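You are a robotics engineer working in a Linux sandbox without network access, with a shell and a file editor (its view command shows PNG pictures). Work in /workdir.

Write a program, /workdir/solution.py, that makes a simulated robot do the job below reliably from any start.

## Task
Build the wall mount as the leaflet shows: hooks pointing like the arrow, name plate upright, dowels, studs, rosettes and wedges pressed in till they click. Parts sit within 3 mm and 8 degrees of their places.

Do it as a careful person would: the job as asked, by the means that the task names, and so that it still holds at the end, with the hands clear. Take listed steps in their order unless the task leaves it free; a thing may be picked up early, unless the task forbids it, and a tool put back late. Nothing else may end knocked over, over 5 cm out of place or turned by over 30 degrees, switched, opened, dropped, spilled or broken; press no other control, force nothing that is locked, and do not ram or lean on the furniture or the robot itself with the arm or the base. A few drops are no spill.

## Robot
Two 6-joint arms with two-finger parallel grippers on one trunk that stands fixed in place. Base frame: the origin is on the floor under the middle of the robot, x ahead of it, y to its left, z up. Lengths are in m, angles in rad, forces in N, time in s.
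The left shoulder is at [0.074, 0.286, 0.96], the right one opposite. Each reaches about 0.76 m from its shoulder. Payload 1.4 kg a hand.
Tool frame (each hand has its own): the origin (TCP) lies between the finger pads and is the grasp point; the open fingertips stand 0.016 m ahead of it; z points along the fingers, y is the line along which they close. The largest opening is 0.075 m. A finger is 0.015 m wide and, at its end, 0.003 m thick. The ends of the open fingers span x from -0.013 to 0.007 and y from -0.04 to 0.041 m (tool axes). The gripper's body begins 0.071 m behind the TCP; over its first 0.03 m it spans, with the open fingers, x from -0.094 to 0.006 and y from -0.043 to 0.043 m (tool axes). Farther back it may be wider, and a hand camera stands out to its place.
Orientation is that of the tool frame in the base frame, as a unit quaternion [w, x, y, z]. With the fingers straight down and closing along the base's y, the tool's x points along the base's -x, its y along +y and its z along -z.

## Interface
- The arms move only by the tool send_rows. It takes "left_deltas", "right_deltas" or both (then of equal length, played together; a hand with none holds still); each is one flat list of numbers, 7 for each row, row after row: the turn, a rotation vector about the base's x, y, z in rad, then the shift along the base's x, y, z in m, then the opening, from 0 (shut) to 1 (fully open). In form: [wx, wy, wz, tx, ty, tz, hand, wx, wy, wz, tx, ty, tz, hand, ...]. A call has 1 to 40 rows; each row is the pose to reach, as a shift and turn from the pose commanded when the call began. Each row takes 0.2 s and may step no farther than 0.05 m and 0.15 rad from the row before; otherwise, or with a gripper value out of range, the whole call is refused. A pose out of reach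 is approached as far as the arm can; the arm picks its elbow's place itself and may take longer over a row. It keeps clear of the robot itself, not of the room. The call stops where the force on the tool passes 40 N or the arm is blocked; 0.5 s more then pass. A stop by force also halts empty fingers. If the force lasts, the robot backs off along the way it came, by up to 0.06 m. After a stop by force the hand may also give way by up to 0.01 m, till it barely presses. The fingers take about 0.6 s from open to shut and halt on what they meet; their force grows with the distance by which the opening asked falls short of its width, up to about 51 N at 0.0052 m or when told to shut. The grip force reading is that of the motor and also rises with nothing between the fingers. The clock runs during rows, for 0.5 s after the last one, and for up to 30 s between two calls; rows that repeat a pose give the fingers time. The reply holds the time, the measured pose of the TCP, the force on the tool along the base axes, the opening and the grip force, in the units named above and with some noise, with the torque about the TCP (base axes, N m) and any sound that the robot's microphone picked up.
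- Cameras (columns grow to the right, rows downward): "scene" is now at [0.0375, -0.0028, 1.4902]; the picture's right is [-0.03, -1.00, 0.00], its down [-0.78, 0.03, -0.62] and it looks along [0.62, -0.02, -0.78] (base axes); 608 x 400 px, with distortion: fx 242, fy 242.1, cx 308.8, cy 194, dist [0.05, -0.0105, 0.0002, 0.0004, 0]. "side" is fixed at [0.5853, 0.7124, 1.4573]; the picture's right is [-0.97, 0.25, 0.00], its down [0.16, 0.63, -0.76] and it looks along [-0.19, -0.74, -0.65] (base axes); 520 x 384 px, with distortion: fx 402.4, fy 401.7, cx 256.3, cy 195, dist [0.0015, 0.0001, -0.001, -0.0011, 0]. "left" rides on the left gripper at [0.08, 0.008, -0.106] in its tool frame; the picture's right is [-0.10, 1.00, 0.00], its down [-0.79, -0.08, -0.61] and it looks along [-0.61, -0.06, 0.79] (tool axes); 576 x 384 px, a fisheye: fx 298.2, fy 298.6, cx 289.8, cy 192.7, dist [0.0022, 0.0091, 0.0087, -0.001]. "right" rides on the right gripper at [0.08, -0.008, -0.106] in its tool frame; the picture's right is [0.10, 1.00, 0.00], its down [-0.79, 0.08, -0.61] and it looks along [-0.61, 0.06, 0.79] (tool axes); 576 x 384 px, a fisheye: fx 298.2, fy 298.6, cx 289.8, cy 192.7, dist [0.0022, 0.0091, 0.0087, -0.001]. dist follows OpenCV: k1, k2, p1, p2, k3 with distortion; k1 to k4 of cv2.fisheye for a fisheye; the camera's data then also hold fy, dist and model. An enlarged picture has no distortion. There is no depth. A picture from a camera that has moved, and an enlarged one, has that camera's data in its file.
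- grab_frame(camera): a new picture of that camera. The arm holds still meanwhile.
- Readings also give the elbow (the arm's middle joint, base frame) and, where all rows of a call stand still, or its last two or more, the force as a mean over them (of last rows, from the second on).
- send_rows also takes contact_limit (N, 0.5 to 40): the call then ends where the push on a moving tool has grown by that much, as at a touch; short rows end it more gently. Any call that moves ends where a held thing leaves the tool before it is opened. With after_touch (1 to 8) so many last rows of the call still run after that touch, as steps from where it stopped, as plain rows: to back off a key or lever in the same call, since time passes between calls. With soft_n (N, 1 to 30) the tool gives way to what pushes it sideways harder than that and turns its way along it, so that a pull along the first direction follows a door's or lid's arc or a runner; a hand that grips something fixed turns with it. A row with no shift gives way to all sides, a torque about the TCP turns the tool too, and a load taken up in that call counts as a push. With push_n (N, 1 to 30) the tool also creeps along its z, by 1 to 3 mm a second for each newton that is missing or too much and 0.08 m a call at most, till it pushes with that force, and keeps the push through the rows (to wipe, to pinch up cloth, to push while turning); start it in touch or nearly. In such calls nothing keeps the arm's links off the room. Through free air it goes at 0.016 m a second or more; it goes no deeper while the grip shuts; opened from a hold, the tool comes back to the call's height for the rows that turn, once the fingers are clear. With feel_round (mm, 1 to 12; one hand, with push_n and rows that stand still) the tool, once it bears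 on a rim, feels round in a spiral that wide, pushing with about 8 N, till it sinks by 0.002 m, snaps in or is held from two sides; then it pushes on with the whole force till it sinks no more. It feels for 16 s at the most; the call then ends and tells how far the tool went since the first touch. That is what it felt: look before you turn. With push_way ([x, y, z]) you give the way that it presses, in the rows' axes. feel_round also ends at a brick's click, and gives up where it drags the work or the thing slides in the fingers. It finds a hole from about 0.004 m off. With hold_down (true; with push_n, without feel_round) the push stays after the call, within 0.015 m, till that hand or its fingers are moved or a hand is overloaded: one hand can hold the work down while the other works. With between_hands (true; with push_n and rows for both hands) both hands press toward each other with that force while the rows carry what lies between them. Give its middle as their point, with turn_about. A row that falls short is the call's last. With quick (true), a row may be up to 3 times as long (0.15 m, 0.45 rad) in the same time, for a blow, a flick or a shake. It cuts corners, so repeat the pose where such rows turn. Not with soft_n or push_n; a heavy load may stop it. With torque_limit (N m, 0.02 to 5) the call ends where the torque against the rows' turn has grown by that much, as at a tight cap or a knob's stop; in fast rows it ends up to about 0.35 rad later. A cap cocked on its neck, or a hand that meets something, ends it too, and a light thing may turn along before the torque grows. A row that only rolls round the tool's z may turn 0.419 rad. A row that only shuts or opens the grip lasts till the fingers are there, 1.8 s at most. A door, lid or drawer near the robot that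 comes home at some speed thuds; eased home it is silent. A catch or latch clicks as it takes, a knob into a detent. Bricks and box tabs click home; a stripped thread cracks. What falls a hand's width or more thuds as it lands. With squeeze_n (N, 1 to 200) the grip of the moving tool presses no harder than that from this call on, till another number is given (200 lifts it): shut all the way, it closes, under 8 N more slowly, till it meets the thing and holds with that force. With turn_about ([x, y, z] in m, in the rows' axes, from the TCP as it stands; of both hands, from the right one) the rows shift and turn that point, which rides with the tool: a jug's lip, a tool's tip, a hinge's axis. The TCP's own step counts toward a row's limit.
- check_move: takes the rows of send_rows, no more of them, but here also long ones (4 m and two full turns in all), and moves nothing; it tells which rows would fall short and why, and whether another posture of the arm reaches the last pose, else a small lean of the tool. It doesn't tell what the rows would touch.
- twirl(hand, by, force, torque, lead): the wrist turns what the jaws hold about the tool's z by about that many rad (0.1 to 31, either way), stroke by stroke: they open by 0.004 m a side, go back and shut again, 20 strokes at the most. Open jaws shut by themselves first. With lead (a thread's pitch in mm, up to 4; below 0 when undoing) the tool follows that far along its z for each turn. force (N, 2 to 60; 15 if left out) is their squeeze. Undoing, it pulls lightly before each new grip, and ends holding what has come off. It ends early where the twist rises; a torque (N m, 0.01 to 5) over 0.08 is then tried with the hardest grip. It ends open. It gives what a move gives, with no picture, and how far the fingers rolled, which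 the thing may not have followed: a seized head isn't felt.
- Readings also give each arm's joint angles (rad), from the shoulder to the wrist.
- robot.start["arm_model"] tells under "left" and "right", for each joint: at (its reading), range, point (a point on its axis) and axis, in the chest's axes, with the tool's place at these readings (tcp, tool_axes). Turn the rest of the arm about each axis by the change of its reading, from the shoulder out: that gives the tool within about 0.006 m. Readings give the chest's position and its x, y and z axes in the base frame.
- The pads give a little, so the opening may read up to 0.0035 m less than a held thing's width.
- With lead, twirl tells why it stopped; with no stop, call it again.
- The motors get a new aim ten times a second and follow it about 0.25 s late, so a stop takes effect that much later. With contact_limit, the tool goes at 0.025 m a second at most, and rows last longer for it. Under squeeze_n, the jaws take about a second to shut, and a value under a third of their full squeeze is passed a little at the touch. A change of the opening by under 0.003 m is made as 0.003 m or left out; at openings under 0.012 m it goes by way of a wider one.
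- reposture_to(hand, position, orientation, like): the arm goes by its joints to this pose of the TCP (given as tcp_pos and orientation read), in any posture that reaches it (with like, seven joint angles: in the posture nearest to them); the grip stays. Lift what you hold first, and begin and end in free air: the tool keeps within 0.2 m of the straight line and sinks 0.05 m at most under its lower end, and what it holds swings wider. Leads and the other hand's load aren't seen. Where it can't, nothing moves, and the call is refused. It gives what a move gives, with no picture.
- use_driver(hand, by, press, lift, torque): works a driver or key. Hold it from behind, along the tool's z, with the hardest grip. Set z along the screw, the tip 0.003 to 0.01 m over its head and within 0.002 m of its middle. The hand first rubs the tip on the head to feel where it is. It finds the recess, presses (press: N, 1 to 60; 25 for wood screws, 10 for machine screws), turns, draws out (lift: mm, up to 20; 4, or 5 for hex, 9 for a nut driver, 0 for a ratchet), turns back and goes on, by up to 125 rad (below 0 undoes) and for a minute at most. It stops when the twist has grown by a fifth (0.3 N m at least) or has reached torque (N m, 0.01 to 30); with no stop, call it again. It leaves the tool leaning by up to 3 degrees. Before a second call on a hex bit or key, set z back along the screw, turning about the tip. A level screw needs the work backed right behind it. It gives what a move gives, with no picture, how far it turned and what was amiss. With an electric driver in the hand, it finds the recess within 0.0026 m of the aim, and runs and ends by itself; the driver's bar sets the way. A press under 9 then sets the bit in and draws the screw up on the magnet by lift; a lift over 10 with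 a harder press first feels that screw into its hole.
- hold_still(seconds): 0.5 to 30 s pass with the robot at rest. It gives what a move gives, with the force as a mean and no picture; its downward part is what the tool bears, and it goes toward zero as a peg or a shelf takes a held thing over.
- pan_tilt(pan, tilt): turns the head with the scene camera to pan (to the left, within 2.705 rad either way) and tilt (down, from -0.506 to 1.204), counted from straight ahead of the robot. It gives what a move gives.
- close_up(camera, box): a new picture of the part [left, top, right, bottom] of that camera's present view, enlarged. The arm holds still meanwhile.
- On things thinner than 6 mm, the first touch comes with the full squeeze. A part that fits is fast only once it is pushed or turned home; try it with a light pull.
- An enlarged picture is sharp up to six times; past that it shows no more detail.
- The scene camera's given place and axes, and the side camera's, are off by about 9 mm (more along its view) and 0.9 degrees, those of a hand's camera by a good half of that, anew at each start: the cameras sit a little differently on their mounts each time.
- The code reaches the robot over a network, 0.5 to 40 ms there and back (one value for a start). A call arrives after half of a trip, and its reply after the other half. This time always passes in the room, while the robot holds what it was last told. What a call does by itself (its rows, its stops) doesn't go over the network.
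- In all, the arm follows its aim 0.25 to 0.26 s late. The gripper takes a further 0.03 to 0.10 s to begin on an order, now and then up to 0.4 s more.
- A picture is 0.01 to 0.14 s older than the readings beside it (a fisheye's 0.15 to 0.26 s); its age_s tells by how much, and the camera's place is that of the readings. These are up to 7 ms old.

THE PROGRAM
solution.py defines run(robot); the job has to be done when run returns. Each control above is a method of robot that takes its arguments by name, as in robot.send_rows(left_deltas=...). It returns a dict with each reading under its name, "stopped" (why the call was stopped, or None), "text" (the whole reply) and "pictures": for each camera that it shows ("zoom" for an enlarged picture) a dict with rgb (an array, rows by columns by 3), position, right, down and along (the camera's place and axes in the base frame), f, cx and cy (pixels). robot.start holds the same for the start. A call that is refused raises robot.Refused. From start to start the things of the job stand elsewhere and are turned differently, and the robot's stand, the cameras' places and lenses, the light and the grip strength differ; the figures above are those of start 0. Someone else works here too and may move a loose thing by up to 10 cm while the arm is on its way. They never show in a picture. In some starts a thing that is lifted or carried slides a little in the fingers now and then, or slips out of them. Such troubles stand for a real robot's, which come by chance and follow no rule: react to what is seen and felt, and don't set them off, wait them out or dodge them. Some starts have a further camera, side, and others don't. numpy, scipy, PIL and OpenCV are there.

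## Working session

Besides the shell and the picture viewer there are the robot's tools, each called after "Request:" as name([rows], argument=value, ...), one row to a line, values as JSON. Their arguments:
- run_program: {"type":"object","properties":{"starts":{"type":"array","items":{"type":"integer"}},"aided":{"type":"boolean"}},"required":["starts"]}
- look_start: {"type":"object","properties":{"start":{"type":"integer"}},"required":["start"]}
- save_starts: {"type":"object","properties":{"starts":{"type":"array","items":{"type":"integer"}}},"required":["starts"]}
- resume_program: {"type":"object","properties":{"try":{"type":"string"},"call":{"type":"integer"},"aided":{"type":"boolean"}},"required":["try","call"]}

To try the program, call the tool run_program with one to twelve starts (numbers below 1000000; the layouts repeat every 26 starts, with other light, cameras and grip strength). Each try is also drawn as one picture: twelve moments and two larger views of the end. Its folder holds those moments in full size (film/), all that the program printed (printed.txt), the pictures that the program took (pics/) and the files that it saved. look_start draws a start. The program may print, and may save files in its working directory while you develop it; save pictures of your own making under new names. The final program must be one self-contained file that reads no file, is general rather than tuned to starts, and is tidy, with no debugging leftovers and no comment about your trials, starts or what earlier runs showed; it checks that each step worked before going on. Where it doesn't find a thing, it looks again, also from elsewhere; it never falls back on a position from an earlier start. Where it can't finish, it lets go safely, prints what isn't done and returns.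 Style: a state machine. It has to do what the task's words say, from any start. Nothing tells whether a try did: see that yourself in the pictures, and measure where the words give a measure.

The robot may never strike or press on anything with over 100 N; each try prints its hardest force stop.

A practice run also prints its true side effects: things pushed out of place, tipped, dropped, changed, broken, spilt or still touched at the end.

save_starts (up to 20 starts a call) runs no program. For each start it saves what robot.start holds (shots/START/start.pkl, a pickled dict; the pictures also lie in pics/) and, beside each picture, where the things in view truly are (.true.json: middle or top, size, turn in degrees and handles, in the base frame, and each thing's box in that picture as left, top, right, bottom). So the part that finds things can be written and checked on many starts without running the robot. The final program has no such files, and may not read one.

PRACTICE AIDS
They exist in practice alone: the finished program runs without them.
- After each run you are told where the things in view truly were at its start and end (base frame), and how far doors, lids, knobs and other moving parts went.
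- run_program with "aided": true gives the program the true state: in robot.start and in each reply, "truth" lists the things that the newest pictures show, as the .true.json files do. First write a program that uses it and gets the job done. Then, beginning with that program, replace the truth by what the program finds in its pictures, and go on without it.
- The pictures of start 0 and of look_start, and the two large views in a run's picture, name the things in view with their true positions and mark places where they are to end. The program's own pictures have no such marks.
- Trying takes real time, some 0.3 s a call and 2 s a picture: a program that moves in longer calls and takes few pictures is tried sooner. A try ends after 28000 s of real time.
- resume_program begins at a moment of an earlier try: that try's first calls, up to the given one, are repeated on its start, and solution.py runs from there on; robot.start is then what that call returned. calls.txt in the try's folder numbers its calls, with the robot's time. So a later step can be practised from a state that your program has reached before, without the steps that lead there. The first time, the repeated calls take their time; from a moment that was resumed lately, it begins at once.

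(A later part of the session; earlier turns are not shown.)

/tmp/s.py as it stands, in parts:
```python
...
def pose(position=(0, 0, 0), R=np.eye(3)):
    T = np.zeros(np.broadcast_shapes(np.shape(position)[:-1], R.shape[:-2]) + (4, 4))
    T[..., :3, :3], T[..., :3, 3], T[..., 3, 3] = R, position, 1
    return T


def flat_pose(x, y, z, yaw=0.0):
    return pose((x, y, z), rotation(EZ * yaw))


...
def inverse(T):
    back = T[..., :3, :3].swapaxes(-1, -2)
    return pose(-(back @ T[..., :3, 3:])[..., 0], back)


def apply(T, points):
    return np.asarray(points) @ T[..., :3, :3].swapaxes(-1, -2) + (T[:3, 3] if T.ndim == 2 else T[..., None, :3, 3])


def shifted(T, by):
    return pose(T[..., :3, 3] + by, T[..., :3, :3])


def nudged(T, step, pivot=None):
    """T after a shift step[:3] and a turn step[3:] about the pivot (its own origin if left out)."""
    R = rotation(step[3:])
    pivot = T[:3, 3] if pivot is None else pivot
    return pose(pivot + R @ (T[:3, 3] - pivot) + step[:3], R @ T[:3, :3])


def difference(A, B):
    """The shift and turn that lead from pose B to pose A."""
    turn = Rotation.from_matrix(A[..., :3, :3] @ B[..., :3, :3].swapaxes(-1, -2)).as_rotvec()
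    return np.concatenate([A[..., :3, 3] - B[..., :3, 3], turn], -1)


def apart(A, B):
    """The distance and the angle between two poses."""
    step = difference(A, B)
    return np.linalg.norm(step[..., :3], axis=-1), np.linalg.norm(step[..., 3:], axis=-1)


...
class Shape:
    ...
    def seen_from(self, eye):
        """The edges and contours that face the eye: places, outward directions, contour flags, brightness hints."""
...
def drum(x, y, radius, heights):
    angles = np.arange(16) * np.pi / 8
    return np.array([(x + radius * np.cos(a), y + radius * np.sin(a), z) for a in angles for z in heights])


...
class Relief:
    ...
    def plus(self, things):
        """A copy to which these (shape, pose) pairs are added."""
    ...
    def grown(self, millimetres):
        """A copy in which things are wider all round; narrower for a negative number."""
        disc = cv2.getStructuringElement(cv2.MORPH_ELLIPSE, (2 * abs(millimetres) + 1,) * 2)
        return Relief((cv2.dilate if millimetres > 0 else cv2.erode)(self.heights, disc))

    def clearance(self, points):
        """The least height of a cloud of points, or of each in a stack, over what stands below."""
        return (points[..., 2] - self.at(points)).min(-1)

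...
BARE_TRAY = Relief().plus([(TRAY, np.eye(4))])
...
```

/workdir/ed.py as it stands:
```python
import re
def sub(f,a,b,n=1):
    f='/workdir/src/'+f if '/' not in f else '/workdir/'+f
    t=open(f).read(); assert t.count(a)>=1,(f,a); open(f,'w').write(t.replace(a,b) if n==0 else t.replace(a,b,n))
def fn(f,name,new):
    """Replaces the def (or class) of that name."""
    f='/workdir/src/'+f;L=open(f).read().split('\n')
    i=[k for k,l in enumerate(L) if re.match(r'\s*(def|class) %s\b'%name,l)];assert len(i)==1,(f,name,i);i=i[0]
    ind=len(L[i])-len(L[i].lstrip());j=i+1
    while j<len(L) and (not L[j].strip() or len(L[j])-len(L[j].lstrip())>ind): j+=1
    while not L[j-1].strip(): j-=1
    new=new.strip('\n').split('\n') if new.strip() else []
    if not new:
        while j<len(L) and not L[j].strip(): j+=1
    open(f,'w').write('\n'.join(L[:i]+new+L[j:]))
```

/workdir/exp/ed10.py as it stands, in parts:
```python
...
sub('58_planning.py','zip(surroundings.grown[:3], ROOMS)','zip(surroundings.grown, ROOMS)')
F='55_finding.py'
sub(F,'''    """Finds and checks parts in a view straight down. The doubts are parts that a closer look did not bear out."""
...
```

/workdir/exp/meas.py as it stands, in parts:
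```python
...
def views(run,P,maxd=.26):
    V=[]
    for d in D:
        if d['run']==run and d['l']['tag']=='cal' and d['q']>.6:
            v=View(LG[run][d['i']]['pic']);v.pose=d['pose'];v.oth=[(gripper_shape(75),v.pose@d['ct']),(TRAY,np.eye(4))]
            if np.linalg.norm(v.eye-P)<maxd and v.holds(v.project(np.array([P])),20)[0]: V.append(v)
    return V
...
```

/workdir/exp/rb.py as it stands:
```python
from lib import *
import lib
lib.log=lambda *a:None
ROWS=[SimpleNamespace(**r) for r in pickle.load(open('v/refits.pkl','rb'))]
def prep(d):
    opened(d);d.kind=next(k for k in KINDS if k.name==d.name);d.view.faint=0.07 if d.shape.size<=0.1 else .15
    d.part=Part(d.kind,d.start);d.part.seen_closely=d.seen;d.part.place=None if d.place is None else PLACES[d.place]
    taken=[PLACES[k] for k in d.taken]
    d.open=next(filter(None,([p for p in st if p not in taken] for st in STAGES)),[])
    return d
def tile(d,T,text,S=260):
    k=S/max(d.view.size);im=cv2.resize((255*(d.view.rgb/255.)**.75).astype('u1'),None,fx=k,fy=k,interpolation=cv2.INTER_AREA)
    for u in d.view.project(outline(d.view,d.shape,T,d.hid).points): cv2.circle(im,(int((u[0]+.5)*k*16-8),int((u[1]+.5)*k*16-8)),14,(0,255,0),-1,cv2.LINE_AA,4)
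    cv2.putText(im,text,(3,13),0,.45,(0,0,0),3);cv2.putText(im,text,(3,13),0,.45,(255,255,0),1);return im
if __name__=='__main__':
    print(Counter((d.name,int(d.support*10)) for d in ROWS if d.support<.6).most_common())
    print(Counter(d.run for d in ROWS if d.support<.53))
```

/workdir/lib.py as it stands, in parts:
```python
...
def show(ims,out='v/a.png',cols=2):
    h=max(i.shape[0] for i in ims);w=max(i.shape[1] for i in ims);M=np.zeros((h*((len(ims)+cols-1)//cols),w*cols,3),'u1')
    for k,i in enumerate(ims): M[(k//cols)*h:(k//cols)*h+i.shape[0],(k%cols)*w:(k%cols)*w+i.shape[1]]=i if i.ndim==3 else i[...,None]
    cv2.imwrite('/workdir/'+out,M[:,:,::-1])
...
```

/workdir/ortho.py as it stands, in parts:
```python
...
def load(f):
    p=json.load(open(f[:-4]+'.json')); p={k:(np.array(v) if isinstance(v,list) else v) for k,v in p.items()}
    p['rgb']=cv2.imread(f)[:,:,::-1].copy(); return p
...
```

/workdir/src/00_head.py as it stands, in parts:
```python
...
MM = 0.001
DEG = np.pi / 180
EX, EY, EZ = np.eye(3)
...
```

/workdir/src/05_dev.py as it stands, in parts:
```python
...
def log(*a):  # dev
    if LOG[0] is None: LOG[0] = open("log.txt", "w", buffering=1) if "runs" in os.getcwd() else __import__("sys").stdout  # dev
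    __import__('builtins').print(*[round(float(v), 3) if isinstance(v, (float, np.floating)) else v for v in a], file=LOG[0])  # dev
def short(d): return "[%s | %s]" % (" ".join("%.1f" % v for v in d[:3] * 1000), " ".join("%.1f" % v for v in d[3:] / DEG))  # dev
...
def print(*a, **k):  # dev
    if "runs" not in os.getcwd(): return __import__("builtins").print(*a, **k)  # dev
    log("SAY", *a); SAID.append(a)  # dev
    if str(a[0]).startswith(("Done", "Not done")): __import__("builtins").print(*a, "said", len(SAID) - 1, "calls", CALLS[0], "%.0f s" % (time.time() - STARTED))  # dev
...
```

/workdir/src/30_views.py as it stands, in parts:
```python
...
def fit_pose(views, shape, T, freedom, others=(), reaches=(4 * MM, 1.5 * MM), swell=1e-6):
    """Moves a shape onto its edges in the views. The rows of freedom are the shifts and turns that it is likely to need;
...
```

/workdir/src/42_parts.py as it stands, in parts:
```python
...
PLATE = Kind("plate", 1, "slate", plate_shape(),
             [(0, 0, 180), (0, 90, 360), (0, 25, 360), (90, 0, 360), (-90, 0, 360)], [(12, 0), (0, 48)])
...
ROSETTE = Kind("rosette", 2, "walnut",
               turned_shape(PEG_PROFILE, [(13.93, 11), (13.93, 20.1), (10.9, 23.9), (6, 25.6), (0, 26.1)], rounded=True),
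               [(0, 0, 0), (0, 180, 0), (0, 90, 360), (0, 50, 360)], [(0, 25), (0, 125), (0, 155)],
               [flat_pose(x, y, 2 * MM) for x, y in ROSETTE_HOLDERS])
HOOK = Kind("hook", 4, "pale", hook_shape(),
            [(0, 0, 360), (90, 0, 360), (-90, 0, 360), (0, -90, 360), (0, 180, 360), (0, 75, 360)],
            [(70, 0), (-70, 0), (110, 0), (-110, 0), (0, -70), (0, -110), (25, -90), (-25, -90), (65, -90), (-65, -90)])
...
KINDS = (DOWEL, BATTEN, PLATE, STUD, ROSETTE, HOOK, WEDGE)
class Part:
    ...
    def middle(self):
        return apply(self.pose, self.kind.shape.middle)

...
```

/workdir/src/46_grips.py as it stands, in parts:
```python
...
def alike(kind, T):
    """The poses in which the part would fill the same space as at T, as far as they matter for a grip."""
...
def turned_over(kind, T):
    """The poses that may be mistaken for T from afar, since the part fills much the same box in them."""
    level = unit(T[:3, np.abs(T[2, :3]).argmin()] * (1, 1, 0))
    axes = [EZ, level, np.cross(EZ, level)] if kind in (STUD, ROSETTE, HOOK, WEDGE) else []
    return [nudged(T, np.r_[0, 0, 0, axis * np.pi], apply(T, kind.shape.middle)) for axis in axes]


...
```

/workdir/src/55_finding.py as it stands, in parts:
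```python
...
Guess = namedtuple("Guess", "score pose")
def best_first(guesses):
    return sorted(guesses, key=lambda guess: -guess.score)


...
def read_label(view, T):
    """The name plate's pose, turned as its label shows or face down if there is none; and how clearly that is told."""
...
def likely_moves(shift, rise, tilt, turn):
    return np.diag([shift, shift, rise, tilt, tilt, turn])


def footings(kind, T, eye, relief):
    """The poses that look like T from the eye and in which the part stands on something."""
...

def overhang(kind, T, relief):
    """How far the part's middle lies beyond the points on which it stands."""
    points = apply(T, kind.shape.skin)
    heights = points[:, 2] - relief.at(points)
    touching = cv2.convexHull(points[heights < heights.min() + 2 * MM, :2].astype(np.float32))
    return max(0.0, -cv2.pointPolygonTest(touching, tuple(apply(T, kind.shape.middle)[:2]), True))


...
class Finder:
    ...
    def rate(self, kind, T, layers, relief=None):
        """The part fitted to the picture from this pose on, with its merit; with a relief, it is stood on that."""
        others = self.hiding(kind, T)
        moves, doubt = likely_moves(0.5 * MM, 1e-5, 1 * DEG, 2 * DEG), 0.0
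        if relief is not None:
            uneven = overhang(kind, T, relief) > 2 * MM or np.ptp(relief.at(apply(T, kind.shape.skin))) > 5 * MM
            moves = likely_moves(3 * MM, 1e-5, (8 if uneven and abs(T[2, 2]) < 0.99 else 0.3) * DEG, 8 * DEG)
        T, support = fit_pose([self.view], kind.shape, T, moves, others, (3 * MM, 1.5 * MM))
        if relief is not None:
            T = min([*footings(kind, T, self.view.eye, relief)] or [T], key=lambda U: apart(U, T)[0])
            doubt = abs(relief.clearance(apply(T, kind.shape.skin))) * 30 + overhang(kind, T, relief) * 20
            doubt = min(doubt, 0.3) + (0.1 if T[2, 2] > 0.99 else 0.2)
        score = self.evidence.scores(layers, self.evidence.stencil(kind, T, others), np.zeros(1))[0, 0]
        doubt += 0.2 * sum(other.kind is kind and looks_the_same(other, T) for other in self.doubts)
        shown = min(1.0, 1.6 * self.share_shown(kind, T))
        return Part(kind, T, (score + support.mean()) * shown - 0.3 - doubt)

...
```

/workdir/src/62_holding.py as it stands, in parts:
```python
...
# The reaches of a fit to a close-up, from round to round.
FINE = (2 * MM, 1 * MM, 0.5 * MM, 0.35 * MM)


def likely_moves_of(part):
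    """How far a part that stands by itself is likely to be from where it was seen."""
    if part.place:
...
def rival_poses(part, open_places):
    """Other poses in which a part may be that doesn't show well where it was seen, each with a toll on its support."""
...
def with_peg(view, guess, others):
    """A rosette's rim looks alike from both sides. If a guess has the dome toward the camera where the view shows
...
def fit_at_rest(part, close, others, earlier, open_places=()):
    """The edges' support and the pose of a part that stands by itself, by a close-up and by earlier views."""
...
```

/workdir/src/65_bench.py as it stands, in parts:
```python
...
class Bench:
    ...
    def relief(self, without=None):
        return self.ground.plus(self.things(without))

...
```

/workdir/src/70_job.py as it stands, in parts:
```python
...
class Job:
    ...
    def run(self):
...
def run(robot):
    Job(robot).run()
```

```bash
cd /workdir && cat > exp/ed30.py <<'E'
import sys;sys.path.insert(0,'/workdir')
from ed import *
fn('62_holding.py','rival_poses','''def rival_poses(part, open_places):
    """Other poses in which a part may be that doesn't show well where it was seen, each with a toll on its support."""
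    def part_way_in(place):
        return [(0.03, shifted(place.pose, EZ * up)) for up in np.arange(0, place.travel + MM, 3 * MM)]

    T, place = part.pose, part.place
    if place and place.clicks:
        return part_way_in(place)
    near, far = drum(0, 0, 4 * MM, [0])[::4], drum(0, 0, 9 * MM, [0])[::2]
    rivals = [(0.05, shifted(T, by)) for by in (*near, *far)]
    rivals += [(0.05, nudged(T, np.r_[0, 0, 0, 0, 0, turn * DEG], part.middle)) for turn in (-7, 7)]
    if place:
        return [(-0.1, place.pose)] + rivals * (part.kind is not HOOK)
    rivals += [rival for place in open_places if place.kind is part.kind and apart(place.pose, T)[0] < 0.04
               for rival in part_way_in(place)]
    rivals += [(0.05, seat) for seat in part.kind.seats if apart(seat, T)[0] < 0.04]
    return rivals + [(0.15 if part.seen_closely else 0.06, shifted(U, by))
                     for U in turned_over(part.kind, T) for by in (0, *near)]


def every_way(part):
    """The poses of a part in each of its rests and leans, turned all round, with its middle where it was seen."""
    poses = [flat_pose(0, 0, 0, yaw) @ rest.pose for rest in (*part.kind.rests, *part.kind.leans)
             for yaw in np.arange(0, max(rest.period, 0.1) - 0.01, np.pi / 6)]
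    return [shifted(T, part.middle - apply(T, part.kind.shape.middle)) for T in poses]
''')
fn('62_holding.py','fit_at_rest','''def fit_at_rest(part, close, others, earlier, open_places=()):
    """The edges' support and the pose of a part that stands by itself, by a close-up and by earlier views."""
    kind, moves = part.kind, likely_moves_of(part)
    least = 0.4 * len(kind.shape.seen_from(apply(inverse(part.pose), close.eye)))

    def fit(views, T, freedom, reaches, toll):
        T, weights = fit_pose(views, kind.shape, T, freedom, others, reaches)
        return Guess(weights.sum() / (max(len(weights), least) + 3) - toll, T)

    def finish(T, toll):
        T = fit([*earlier, close], T, moves, FINE[1:3], toll).pose
        return fit([close], T, moves * 0.1, FINE[2:3], toll)

    def roam(poses, freedom, toll):
        """The best that comes of these poses when the likeliest are changed at random, by less and less."""
        random = np.random.default_rng(0)
        guesses = [fit([close], T, freedom, (4 * MM, *FINE[1:3]), toll) for T in poses]
        for scale in (1, 1, 0.6, 0.3):
            guesses = best_first(guesses)[:4]
            guesses += [fit([close], nudged(T, random.normal(0, scale, 6) @ freedom, apply(T, kind.shape.middle)), freedom,
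                            (scale * 2 * MM, FINE[2]), toll) for _, T in guesses for _ in range(6)]
        return best_first(guesses)[0]

    best = finish(fit([close], part.pose, moves, (5 * MM, 2 * MM), 0).pose, 0)
    if best.score < 0.7 or not part.seen_closely:
        rough = [(fit([close], T, moves, (3 * MM, 1.5 * MM), toll), toll) for toll, T in rival_poses(part, open_places)]
        rough.sort(key=lambda entry: -entry[0].score)
        best = best_first([best] + [finish(guess.pose, toll) for guess, toll in rough[:4]])[0]
        if best.score < 0.53:
            best = best_first([best, roam([best.pose, part.pose], moves, 0.02)])[0]
        if best.score < 0.53:
            starts = [best.pose, *(guess.pose for guess, _ in rough[:8]), *([] if part.place else every_way(part))]
            best = best_first([best, roam(starts, likely_moves(2 * MM, 2 * MM, 7 * DEG, 7 * DEG), 0.1)])[0]
    if kind is ROSETTE and not part.place:
        best = with_peg(close, best, others)
    if kind is PLATE and abs(best.pose[2, 2]) > 0.7 and not earlier:
        T, clear = read_label(close, best.pose)
        log("label", clear, apart(T, best.pose)[1])  # dev
        best = Guess(best.score, T) if clear > 0.08 else best
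    return best
''')
E
python3 exp/ed30.py; cat > exp/rb4.py <<'E'
sys_path=__import__('sys').path.insert(0,'exp')
from rb import *
from multiprocessing import Pool
cv2.setNumThreads(1)
lo,hi=float(sys.argv[1]),float(sys.argv[2])
def one(i):
    d=prep(ROWS[i]);t=time.process_time()
    s,T=fit_at_rest(d.part,d.view,d.hid,[],d.open);t=time.process_time()-t
    e=difference(alike(d.kind,T),d.T);e=e[np.linalg.norm(e[:,3:],axis=1).argmin()]
    return i,s,T,t,e,tile(d,T,'%s %d %s %.2f>%.2f'%(d.run.split('start')[1],d.call,d.name[:1],d.support,s),185)
I=[i for i,d in enumerate(ROWS) if lo<=d.support<hi and (len(sys.argv)<4 or d.name in sys.argv[3].split(','))]
R=Pool(2).map(one,I,1);pickle.dump([r[:5] for r in R],open('v/rb4.pkl','wb'))
print(len(R),'time mean %.1f max %.1f'%(np.mean([r[3] for r in R]),max(r[3] for r in R)))
ims=[r[5] for r in R if hi<.5 or np.linalg.norm(r[4][:3])>MM or np.linalg.norm(r[4][3:])>3*DEG]
print(len(ims))
for k in range(0,len(ims),49): show(ims[k:k+49],'v/b%d.png'%(k//49),7)
E
time ./py exp/rb4.py 0 .47
```

```text
97 time mean 2.8 max 7.1
97
real	2m18.903s
user	4m29.174s
sys	0m2.931s
```

View /workdir/v/b0.png

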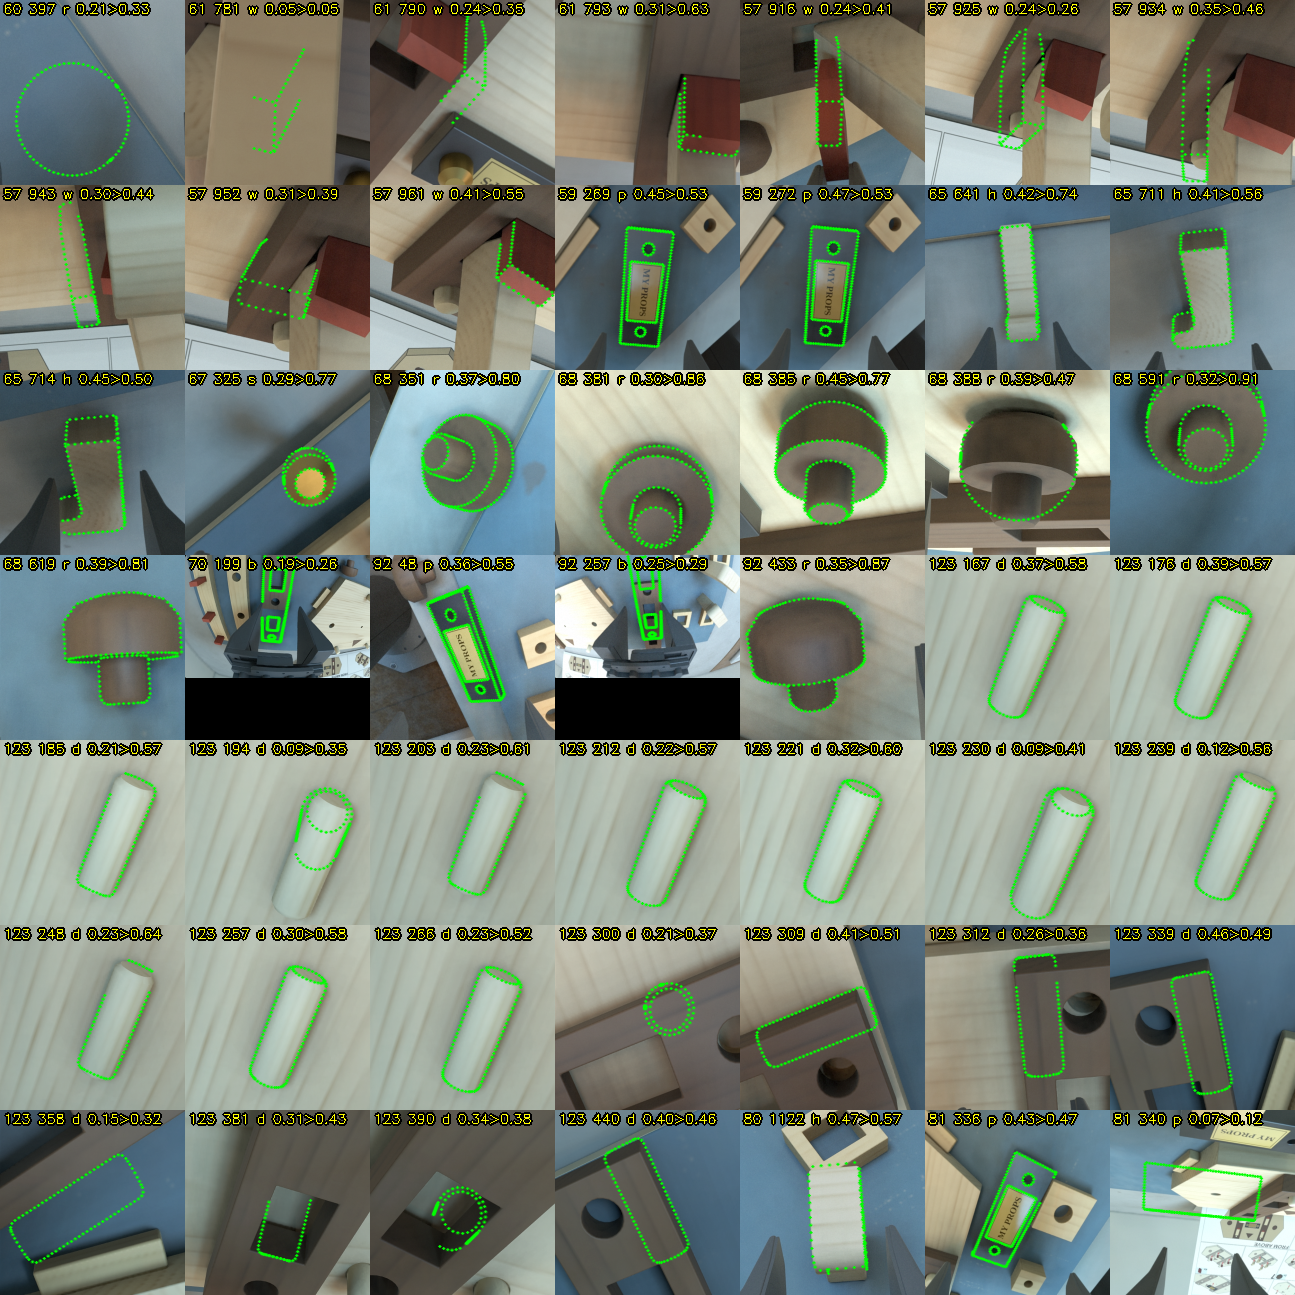

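View /workdir/v/b1.png

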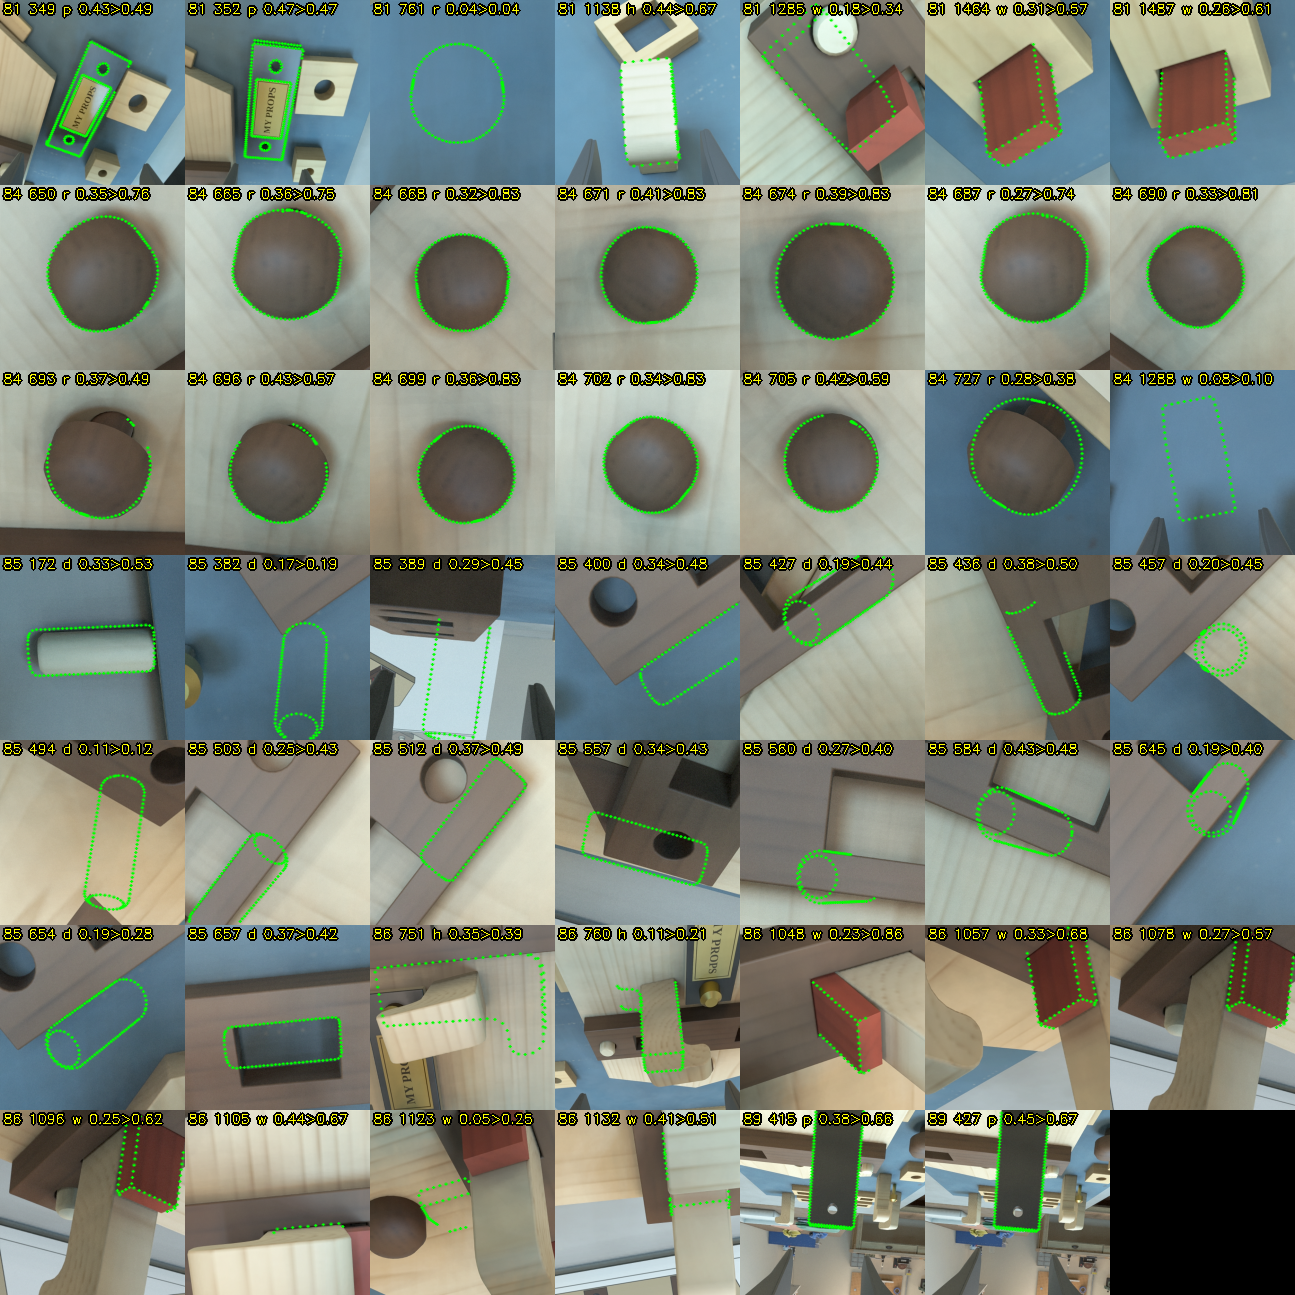

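```bash
cd /workdir && cat > exp/ed31.py <<'E'
import sys;sys.path.insert(0,'/workdir')
from ed import *
sub('62_holding.py','''FINE = (2 * MM, 1 * MM, 0.5 * MM, 0.35 * MM)
''','''FINE = (2 * MM, 1 * MM, 0.5 * MM, 0.35 * MM)
# With this much support from its edges, a part is there beyond doubt.
SURE = 0.53
FIRM_GROUND = BARE_TRAY.grown(-2)
''')
fn('62_holding.py','fit_at_rest','''def fit_at_rest(part, close, others, earlier, open_places=()):
    """The edges' support and the pose of a part that stands by itself, by a close-up and by earlier views."""
    kind, moves = part.kind, likely_moves_of(part)
    least = 0.4 * len(kind.shape.seen_from(apply(inverse(part.pose), close.eye)))

    def fit(views, T, freedom, reaches, toll=0.0):
        T, weights = fit_pose(views, kind.shape, T, freedom, others, reaches)
        sunk = max(-FIRM_GROUND.clearance(apply(T, kind.shape.skin)) - 1.5 * MM, 0)
        return Guess(weights.sum() / (max(len(weights), least) + 3) - toll - 60 * sunk, T)

    def finish(T, toll):
        T = fit([*earlier, close], T, moves, FINE[1:3]).pose
        return fit([close], T, moves * 0.1, FINE[2:3], toll)

    def roam(poses, freedom, toll):
        """The best that comes of these poses when the likeliest are changed at random, by less and less."""
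        random = np.random.default_rng(0)
        guesses = [fit([close], T, freedom, (4 * MM, *FINE[1:3])) for T in poses]
        for scale in (1, 1, 0.6, 0.6, 0.3):
            guesses = best_first(guesses)[:4]
            guesses += [fit([close], nudged(T, random.normal(0, scale, 6) @ freedom, apply(T, kind.shape.middle)), freedom,
                            (scale * 2 * MM, FINE[2])) for _, T in guesses for _ in range(6)]
        return finish(best_first(guesses)[0].pose, toll)

    best = finish(fit([close], part.pose, moves, (5 * MM, 2 * MM)).pose, 0)
    if best.score < 0.7 or not part.seen_closely:
        rough = [(fit([close], T, moves, (3 * MM, 1.5 * MM), toll), toll) for toll, T in rival_poses(part, open_places)]
        rough.sort(key=lambda entry: -entry[0].score)
        best = best_first([best] + [finish(guess.pose, toll) for guess, toll in rough[:4]])[0]
        if best.score < SURE:
            best = best_first([best, roam([best.pose, part.pose], moves, 0.04)])[0]
        if best.score < SURE:
            starts = [best.pose, *(guess.pose for guess, _ in rough[:8]), *([] if part.place else every_way(part))]
            found = roam(starts, likely_moves(2 * MM, 2 * MM, 7 * DEG, 7 * DEG), 0.06)
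            best = found if found.score > SURE else best
    if kind is ROSETTE and not part.place:
        best = with_peg(close, best, others)
    if kind is PLATE and abs(best.pose[2, 2]) > 0.7 and not earlier:
        T, clear = read_label(close, best.pose)
        log("label", clear, apart(T, best.pose)[1])  # dev
        best = Guess(best.score, T) if clear > 0.08 else best
    return best
''')
E
python3 exp/ed31.py; time ./py exp/rb4.py 0 .47; cat > exp/rb5.py <<'E'
sys_path=__import__('sys').path.insert(0,'exp')
from rb import *
for i,s,T,t,e in pickle.load(open('v/rb4.pkl','rb')):
    d=ROWS[i];k=next(k for k in KINDS if k.name==d.name)
    if s>=float(sys.argv[1]) and np.linalg.norm(e[:3])/MM+np.linalg.norm(e[3:])/DEG/3>=float(sys.argv[2]): print(d.run.split('start')[1],d.call,d.name,d.state[:3],'2' if d.second else '','%.2f>%.2f'%(d.support,s),short(e),(apply(T,k.shape.middle)/MM).round(1),T[2,:3].round(2),'clr %.1f'%(BARE_TRAY.grown(-1).clearance(apply(T,k.shape.skin))/MM))
E
./py exp/rb5.py .44 0
```

```text
97 time mean 3.6 max 7.3
97
61 793 wedge CHE  0.31>0.63 [20.0 20.1 -20.9 | -65.5 -72.2 -67.6] [ 28.3 -75.5  39.2] [0.03 0.01 1.  ] clr 2.1
57 961 wedge CHE  0.41>0.54 [-12.7 8.5 -9.9 | 16.3 -1.2 -78.6] [ 26.  -78.   40.5] [0.2  0.2  0.96] clr 2.1
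59 269 plate APP  0.45>0.46 [0.0 -0.1 0.2 | -0.3 0.4 0.0] [-158.4  -28.     4.2] [0.   0.01 1.  ] clr -0.7
59 272 plate APP  0.47>0.53 [0.4 -0.4 1.6 | -0.6 -0.5 -0.0] [-158.   -28.3    5.5] [-0.    0.02  1.  ] clr -0.0
65 714 hook APP 2 0.45>0.47 [0.0 0.2 0.3 | -0.4 0.2 -0.0] [ 33.4 468.8  -0.9] [ 0.01 -1.    0.  ] clr 0.2
68 351 rosette APP  0.37>0.74 [-11.1 1.7 25.7 | 71.4 116.2 20.9] [-213.6  221.8    5.7] [-0.71 -0.07 -0.7 ] clr 1.3
68 381 rosette CHE  0.30>0.86 [-4.9 -7.6 22.9 | 117.6 -55.8 3.1] [-51.2   8.2  33. ] [-0. -0. -1.] clr 0.9
68 385 rosette APP  0.45>0.81 [-5.1 -10.8 24.3 | 114.3 -58.1 -2.0] [-51.2   7.5  32.6] [ 0.  0. -1.] clr 0.5
68 388 rosette APP 2 0.39>0.47 [-0.7 -0.8 2.3 | 8.0 -3.1 0.5] [-52.    5.8  31.2] [ 0.87 -0.01  0.5 ] clr -0.9
68 591 rosette CHE  0.32>0.84 [1.1 0.1 26.7 | 178.5 15.7 0.1] [-113.2 -194.9   13.4] [ 0.  0. -1.] clr 0.4
68 619 rosette CHE  0.39>0.80 [-2.5 1.7 -0.5 | 1.0 -0.6 -1.1] [-110.4  200.9   14.8] [ 0.99 -0.17 -0.  ] clr 1.1
92 48 plate CHE  0.36>0.61 [0.8 -0.0 -2.0 | 1.3 12.3 -0.5] [-209.3  -81.6    0.2] [-0.48  0.    0.88] clr -0.6
92 433 rosette CHE  0.35>0.85 [3.3 1.8 -0.9 | -1.9 3.2 -0.6] [-52.2  -6.1  33.9] [ 1.   -0.    0.01] clr 0.9
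123 167 dowel CHE  0.37>0.58 [1.1 -0.3 -0.9 | 0.0 -0.0 0.1] [-22.2 -95.3  24.1] [-1.  0.  0.] clr -0.9
123 176 dowel CHE  0.39>0.57 [-0.9 -0.1 0.4 | -0.7 -0.0 -1.4] [-22.4 -95.   25.2] [-1.    0.   -0.01] clr 0.1
123 212 dowel CHE  0.22>0.57 [-1.4 -0.1 2.3 | -17.2 -2.3 -7.6] [-22.7 -94.4  26.5] [-0.99 -0.12  0.03] clr 1.0
123 221 dowel CHE  0.32>0.57 [1.3 -0.2 0.1 | -0.9 0.0 0.8] [-22.3 -95.2  24.7] [-1.   -0.02 -0.01] clr -0.4
123 239 dowel CHE  0.12>0.58 [-2.3 8.7 -0.6 | 33.0 -9.9 20.0] [-22.  -95.7  22.9] [-0.98  0.19  0.01] clr -2.1
123 257 dowel CHE  0.30>0.58 [-1.1 -0.4 -0.5 | -0.9 -0.0 -1.5] [-22.2 -95.3  24.3] [-1.   -0.01 -0.  ] clr -0.8
123 266 dowel CHE  0.23>0.54 [-1.9 0.2 3.1 | -16.5 -2.2 -8.1] [-22.8 -94.   27.5] [-0.98 -0.2   0.04] clr 2.0
123 309 dowel CHE  0.41>0.49 [-0.2 0.1 -0.5 | 0.1 -2.7 -0.7] [-79.5  54.5  39.4] [-1.   -0.    0.07] clr 13.5
123 339 dowel CHE  0.46>0.46 [0.0 0.0 0.0 | -1.0 -0.0 -0.4] [ -86.4 -197.3   24.6] [-0.95  0.02  0.33] clr 13.9
123 440 dowel CHE  0.40>0.49 [-1.3 0.5 3.4 | 0.2 5.2 -0.6] [-188.7 -211.    26.6] [-0.97 -0.12  0.22] clr 18.4
80 1122 hook CHE  0.47>0.47 [0.0 0.0 0.0 | 0.0 0.0 0.0] [-149.7  251.    34.8] [-0.01 -0.    1.  ] clr -0.2
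81 352 plate APP  0.47>0.47 [0.0 0.0 0.0 | 0.0 0.0 0.0] [-121.9 -136.5    5.3] [ 0.02 -0.02  1.  ] clr -0.3
81 1138 hook CHE  0.44>0.45 [-1.1 -1.8 -1.0 | 1.4 -0.8 -0.3] [-150.3  251.1   33.6] [-0.04  0.02  1.  ] clr -1.7
81 1464 wedge CHE  0.31>0.59 [-22.3 14.6 -11.2 | 28.2 73.2 27.1] [  64.7 -375.9   21.1] [-0.19  0.    0.98] clr -10.1
81 1487 wedge APP  0.26>0.64 [13.6 -6.0 -10.3 | -7.0 -55.8 24.9] [  65.9 -377.    19.9] [-0.17 -0.01  0.98] clr 1.8
84 650 rosette CHE  0.35>0.80 [6.4 11.0 -2.7 | 66.5 -23.5 62.7] [  1.6 131.6  28.6] [-0.41  0.08  0.91] clr 1.7
84 665 rosette CHE  0.36>0.78 [5.2 4.4 -1.8 | 9.6 -26.2 40.1] [ -3.2 132.2  28.8] [0.41 0.2  0.89] clr 1.6
84 668 rosette APP  0.32>0.87 [-3.1 -4.5 -7.7 | -23.7 25.3 -6.4] [ -3.6 132.2  28.5] [-0.45 -0.13  0.89] clr 1.2
84 671 rosette APP  0.41>0.87 [7.4 4.5 -2.1 | 9.9 -26.0 38.6] [ -4.  132.1  28.7] [-0.45 -0.04  0.89] clr 1.5
84 674 rosette APP 2 0.39>0.87 [8.3 4.5 -2.2 | 10.4 -26.1 39.6] [ -3.9 132.1  28.3] [-0.45  0.12  0.89] clr 1.0
84 687 rosette CHE  0.27>0.77 [4.1 4.1 -2.6 | 9.6 -22.9 43.8] [ -2.7 132.3  28.3] [-0.23 -0.34  0.91] clr 1.2
84 690 rosette APP  0.33>0.85 [5.0 2.5 -2.0 | 1.4 -26.8 81.0] [ -3.1 132.7  28.7] [-0.4  -0.12  0.91] clr 2.1
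84 693 rosette APP  0.37>0.81 [0.8 16.1 -2.3 | 75.3 -21.1 -49.3] [ -3.  133.   28.5] [-0.39 -0.15  0.91] clr -1.1
84 696 rosette APP  0.43>0.81 [3.0 17.5 -1.3 | 72.9 -28.8 -44.0] [ -2.9 132.7  28.6] [-0.38 -0.14  0.91] clr 2.0
84 699 rosette APP  0.36>0.87 [6.5 -6.4 -3.0 | -22.1 4.3 -51.9] [ -3.2 132.2  28.6] [0.26 0.3  0.92] clr 1.5
84 702 rosette APP  0.34>0.87 [7.7 -6.2 -4.9 | -19.2 2.0 -59.7] [ -2.7 132.4  28.5] [-0.41 -0.12  0.91] clr 1.8
84 705 rosette APP  0.42>0.90 [0.2 -1.3 -5.7 | -8.9 9.3 -7.9] [ -3.3 132.   28.4] [-0.41  0.05  0.91] clr 1.3
84 727 rosette CHE  0.28>0.81 [9.0 -0.1 5.2 | -0.2 -49.3 -1.1] [-119.6   26.    13.6] [-0.73  0.24  0.65] clr 1.5
85 172 dowel APP  0.33>0.59 [-6.2 -15.3 17.0 | -55.1 -39.3 -71.5] [-132.3 -437.2    8.2] [-1.    0.01  0.  ] clr 13.2
85 389 dowel APP 2 0.29>0.54 [-15.3 8.2 -13.0 | -0.7 78.9 2.0] [-96.  257.1  24.1] [0.12 0.1  0.99] clr 6.6
85 400 dowel CHE  0.34>0.45 [6.9 1.3 4.5 | 0.1 4.5 -1.3] [-83.9 222.2  25.5] [-1.    0.04  0.01] clr 19.3
85 512 dowel CHE  0.37>0.47 [-0.1 -0.4 0.4 | -0.4 -1.4 0.2] [32.9 88.7 39.8] [-1.    0.04 -0.  ] clr 14.8
85 584 dowel CHE  0.43>0.46 [5.4 -0.2 -0.5 | 3.5 8.7 -8.7] [-50.2   8.9  50.4] [-0.3   0.13  0.94] clr 13.7
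85 657 dowel CHE  0.37>0.57 [0.3 5.4 10.3 | -0.1 2.0 0.8] [ 19.2 232.5  29.8] [-1.    0.01 -0.04] clr 23.2
86 1048 wedge CHE  0.23>0.84 [-1.8 -0.9 -5.4 | -0.7 6.6 -0.5] [ 29.7 -75.3  37.5] [-0.13 -0.01  0.99] clr 0.3
86 1057 wedge CHE  0.33>0.76 [-3.9 2.3 0.3 | 2.7 5.7 0.8] [ 26.1 -71.5  40.1] [-0.14  0.01  0.99] clr 2.8
86 1078 wedge CHE  0.27>0.70 [-3.9 -1.3 -0.6 | -0.6 7.1 -1.0] [ 27.1 -77.4  39.2] [-0.13 -0.01  0.99] clr 2.0
86 1096 wedge CHE  0.25>0.71 [-3.8 -0.9 -0.8 | -0.2 7.5 0.1] [ 27.2 -77.3  39. ] [-0.13 -0.01  0.99] clr 1.8
86 1105 wedge CHE  0.44>0.65 [-5.2 -0.3 -0.3 | 0.2 -0.4 0.1] [-38.4 -83.8  50.7] [ 0.   -0.01  1.  ] clr 13.6
89 415 plate APP  0.38>0.70 [-0.1 -9.2 -0.2 | 0.4 -3.8 179.1] [-46.3  -0.1  62.1] [0.   1.   0.02] clr 0.1
89 427 plate APP  0.45>0.71 [-0.2 -9.0 -0.2 | -179.9 3.1 0.6] [-46.3  -0.1  62.1] [0.   1.   0.02] clr -0.0
real	3m2.735s
user	5m53.933s
sys	0m2.909s
```

```bash
cd /workdir && cat > exp/ed32.py <<'E'
import sys;sys.path.insert(0,'/workdir')
from ed import *
fn('62_holding.py','every_way','''def every_way(part, eye, relief):
    """The poses of a part in each of its rests and leans, turned all round, standing where the eye sees its middle."""
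    poses = [flat_pose(0, 0, 0, yaw) @ rest.pose for rest in (*part.kind.rests, *part.kind.leans)
             for yaw in np.arange(0, max(rest.period, 0.1) - 0.01, np.pi / 6)]
    poses = [shifted(T, part.middle - apply(T, part.kind.shape.middle)) for T in poses]
    return [nearest_footing(part.kind, T, eye, relief) for T in poses]
''')
sub('55_finding.py','''def overhang(kind''','''def nearest_footing(kind, T, eye, relief):
    return min([*footings(kind, T, eye, relief)] or [T], key=lambda U: apart(U, T)[0])


def overhang(kind''')
sub('55_finding.py','''T = min([*footings(kind, T, self.view.eye, relief)] or [T], key=lambda U: apart(U, T)[0])''','''T = nearest_footing(kind, T, self.view.eye, relief)''')
sub('62_holding.py','''    least = 0.4 *''','''    relief = BARE_TRAY.plus(others[2:])
    highest = relief.grown(2)
    least = 0.4 *''')
sub('62_holding.py','''        sunk = max(-FIRM_GROUND.clearance(apply(T, kind.shape.skin)) - 1.5 * MM, 0)
        return Guess(weights.sum() / (max(len(weights), least) + 3) - toll - 60 * sunk, T)''','''        skin = apply(T, kind.shape.skin)
        amiss = max(-FIRM_GROUND.clearance(skin) - 1.5 * MM, min(highest.clearance(skin) - 2.5 * MM, 2.5 * MM), 0)
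        return Guess(weights.sum() / (max(len(weights), least) + 3) - toll - 60 * amiss, T)''')
sub('62_holding.py','''            starts = [best.pose, *(guess.pose for guess, _ in rough[:8]), *([] if part.place else every_way(part))]
''','''            starts = [best.pose, *(guess.pose for guess, _ in rough[:8])]
            starts += [] if part.place else every_way(part, close.eye, relief.grown(-1))
''')
E
python3 exp/ed32.py; time ./py exp/rb4.py 0 .47;./py exp/rb5.py .44 0 | grep -v "^84 6"
```

```text
97 time mean 3.0 max 6.9
97
61 793 wedge CHE  0.31>0.63 [20.0 20.1 -20.9 | -65.5 -72.2 -67.6] [ 28.3 -75.5  39.2] [0.03 0.01 1.  ] clr 2.1
57 961 wedge CHE  0.41>0.54 [-12.7 8.5 -9.9 | 16.3 -1.2 -78.6] [ 26.  -78.   40.5] [0.2  0.2  0.96] clr 2.1
59 269 plate APP  0.45>0.46 [0.0 -0.1 0.2 | -0.3 0.4 0.0] [-158.4  -28.     4.2] [0.   0.01 1.  ] clr -0.7
59 272 plate APP  0.47>0.53 [0.4 -0.4 1.6 | -0.6 -0.5 -0.0] [-158.   -28.3    5.5] [-0.    0.02  1.  ] clr -0.0
65 714 hook APP 2 0.45>0.47 [0.0 0.2 0.3 | -0.4 0.2 -0.0] [ 33.4 468.8  -0.9] [ 0.01 -1.    0.  ] clr 0.2
68 351 rosette APP  0.37>0.74 [-11.1 1.7 25.8 | 71.4 116.2 20.9] [-213.6  221.8    5.7] [-0.63  0.34 -0.7 ] clr 1.4
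68 381 rosette CHE  0.30>0.86 [-4.9 -7.6 22.9 | 117.6 -55.8 3.1] [-51.2   8.2  33. ] [-0. -0. -1.] clr 0.9
68 385 rosette APP  0.45>0.81 [-5.1 -10.8 24.3 | 115.0 -56.5 -1.2] [-51.2   7.5  32.6] [ 0. -0. -1.] clr 0.5
68 388 rosette APP 2 0.39>0.47 [-0.7 -0.8 2.3 | 8.0 -3.1 0.5] [-52.    5.8  31.2] [ 0.87 -0.01  0.5 ] clr -0.9
68 591 rosette CHE  0.32>0.84 [1.1 0.1 26.7 | 178.5 15.7 0.1] [-113.2 -194.9   13.4] [ 0.  0. -1.] clr 0.4
68 619 rosette CHE  0.39>0.80 [-2.5 1.7 -0.5 | 1.0 -0.6 -1.1] [-110.4  200.9   14.8] [ 0.99 -0.17 -0.  ] clr 1.1
92 48 plate CHE  0.36>0.61 [0.8 -0.0 -2.0 | 1.3 12.3 -0.5] [-209.3  -81.6    0.2] [-0.48  0.    0.88] clr -0.6
92 433 rosette CHE  0.35>0.85 [3.3 1.8 -0.9 | -1.9 3.2 -0.6] [-52.2  -6.1  33.9] [ 1.   -0.    0.01] clr 0.9
123 167 dowel CHE  0.37>0.58 [1.1 -0.3 -0.9 | 0.0 -0.0 0.1] [-22.2 -95.3  24.1] [-1.  0.  0.] clr -0.9
123 176 dowel CHE  0.39>0.57 [-0.9 -0.1 0.4 | -0.7 -0.0 -1.4] [-22.4 -95.   25.2] [-1.    0.   -0.01] clr 0.1
123 212 dowel CHE  0.22>0.55 [-1.6 0.2 3.6 | -17.3 -2.3 -7.6] [-22.8 -94.   27.7] [-1.   -0.05  0.03] clr 2.2
123 221 dowel CHE  0.32>0.57 [1.3 -0.2 0.1 | -0.9 0.0 0.8] [-22.3 -95.2  24.7] [-1.   -0.02 -0.01] clr -0.4
123 257 dowel CHE  0.30>0.58 [-1.1 -0.4 -0.5 | -0.9 -0.0 -1.5] [-22.2 -95.3  24.3] [-1.   -0.01 -0.  ] clr -0.8
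123 266 dowel CHE  0.23>0.54 [-1.9 0.2 3.1 | -16.5 -2.2 -8.1] [-22.8 -94.   27.5] [-0.98 -0.2   0.04] clr 2.0
123 309 dowel CHE  0.41>0.49 [-0.2 0.1 -0.5 | 0.1 -2.7 -0.7] [-79.5  54.5  39.4] [-1.   -0.    0.07] clr 13.5
123 339 dowel CHE  0.46>0.47 [-1.0 0.2 2.4 | -1.2 4.3 -0.7] [ -87.  -197.2   25.8] [-0.97  0.04  0.25] clr 16.1
123 440 dowel CHE  0.40>0.47 [-1.0 0.3 2.0 | 0.2 5.7 -0.8] [-188.4 -211.2   25.1] [-0.97 -0.13  0.21] clr 16.9
80 1122 hook CHE  0.47>0.47 [0.0 0.0 0.0 | 0.0 0.0 0.0] [-149.7  251.    34.8] [-0.01 -0.    1.  ] clr -0.2
81 352 plate APP  0.47>0.47 [0.0 0.0 0.0 | 0.0 0.0 0.0] [-121.9 -136.5    5.3] [ 0.02 -0.02  1.  ] clr -0.3
81 1138 hook CHE  0.44>0.45 [-1.1 -1.8 -1.0 | 1.4 -0.8 -0.3] [-150.3  251.1   33.6] [-0.04  0.02  1.  ] clr -1.7
81 1464 wedge CHE  0.31>0.59 [-22.3 14.6 -11.2 | 28.2 73.1 27.1] [  64.7 -375.9   21.1] [-0.19  0.    0.98] clr -10.1
81 1487 wedge APP  0.26>0.64 [13.6 -6.0 -10.3 | -7.0 -55.8 24.9] [  65.9 -377.    19.9] [-0.17 -0.01  0.98] clr 1.8
84 702 rosette APP  0.34>0.87 [7.7 -6.2 -4.9 | -19.2 2.0 -59.8] [ -2.7 132.4  28.5] [-0.41  0.09  0.91] clr 1.9
84 705 rosette APP  0.42>0.90 [0.2 -1.3 -5.7 | -8.9 9.3 -7.9] [ -3.3 132.   28.4] [-0.41  0.05  0.91] clr 1.3
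85 172 dowel APP  0.33>0.79 [2.4 -16.1 4.2 | -55.4 -39.4 -71.6] [-123.6 -438.    -4.7] [-1.   -0.07 -0.  ] clr 0.3
85 512 dowel CHE  0.37>0.47 [-0.1 -0.4 0.4 | -0.4 -1.4 0.2] [32.9 88.7 39.8] [-1.    0.04 -0.  ] clr 14.8
85 584 dowel CHE  0.43>0.46 [5.4 -0.2 -0.5 | 3.5 8.7 -8.7] [-50.2   8.9  50.4] [-0.3   0.13  0.94] clr 13.7
86 1048 wedge CHE  0.23>0.84 [-1.8 -0.9 -5.4 | -0.7 6.6 -0.5] [ 29.7 -75.3  37.5] [-0.13 -0.01  0.99] clr 0.3
86 1057 wedge CHE  0.33>0.76 [-3.9 2.3 0.3 | 2.7 5.7 0.8] [ 26.1 -71.5  40.1] [-0.14  0.01  0.99] clr 2.8
86 1078 wedge CHE  0.27>0.70 [-3.9 -1.3 -0.6 | -0.6 7.1 -1.0] [ 27.1 -77.4  39.2] [-0.13 -0.01  0.99] clr 2.0
86 1096 wedge CHE  0.25>0.71 [-3.8 -0.9 -0.8 | -0.2 7.5 0.1] [ 27.2 -77.3  39. ] [-0.13 -0.01  0.99] clr 1.8
86 1105 wedge CHE  0.44>0.65 [-5.2 -0.3 -0.3 | 0.2 -0.4 0.1] [-38.4 -83.8  50.7] [ 0.   -0.01  1.  ] clr 13.6
89 415 plate APP  0.38>0.70 [-0.1 -9.2 -0.2 | 0.4 -3.7 179.1] [-46.3  -0.1  62.1] [0.   1.   0.02] clr 0.1
89 427 plate APP  0.45>0.71 [-0.2 -9.0 -0.2 | 0.5 -3.7 179.9] [-46.3  -0.1  62.1] [-0.   -1.    0.02] clr -0.0
real	2m29.393s
user	4m49.796s
sys	0m2.667s
```

```bash
cd /workdir && time ./py exp/rb4.py .47 1.1; ./py exp/rb5.py 0 1.6 | head -70; ./py exp/rb5.py 0 0 | awk '{for(i=1;i<=NF;i++) if($i ~ />/){split($i,a,">"); if(a[2]<0.53|| a[2]<a[1]-0.15) print}}' | cut -c1-150
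```

```text
Shell command timed out.
Tool interaction exceeded 880.0 seconds.
```

```bash

```

```text
(no output)
```

```bash
cd /workdir; ps aux | grep rb4 | head -5 | cut -c1-150; free -m | head -2; pkill -f exp/rb4.py; sleep 1; free -m | head -2
```

```text
agent    13877  0.0  0.0   4320  2612 ?        S    13:48   0:00 grep rb4
               total        used        free      shared  buff/cache   available
Mem:            3984         389        3609          13         219        3594
               total        used        free      shared  buff/cache   available
Mem:            3984         387        3611          13         219        3596
```

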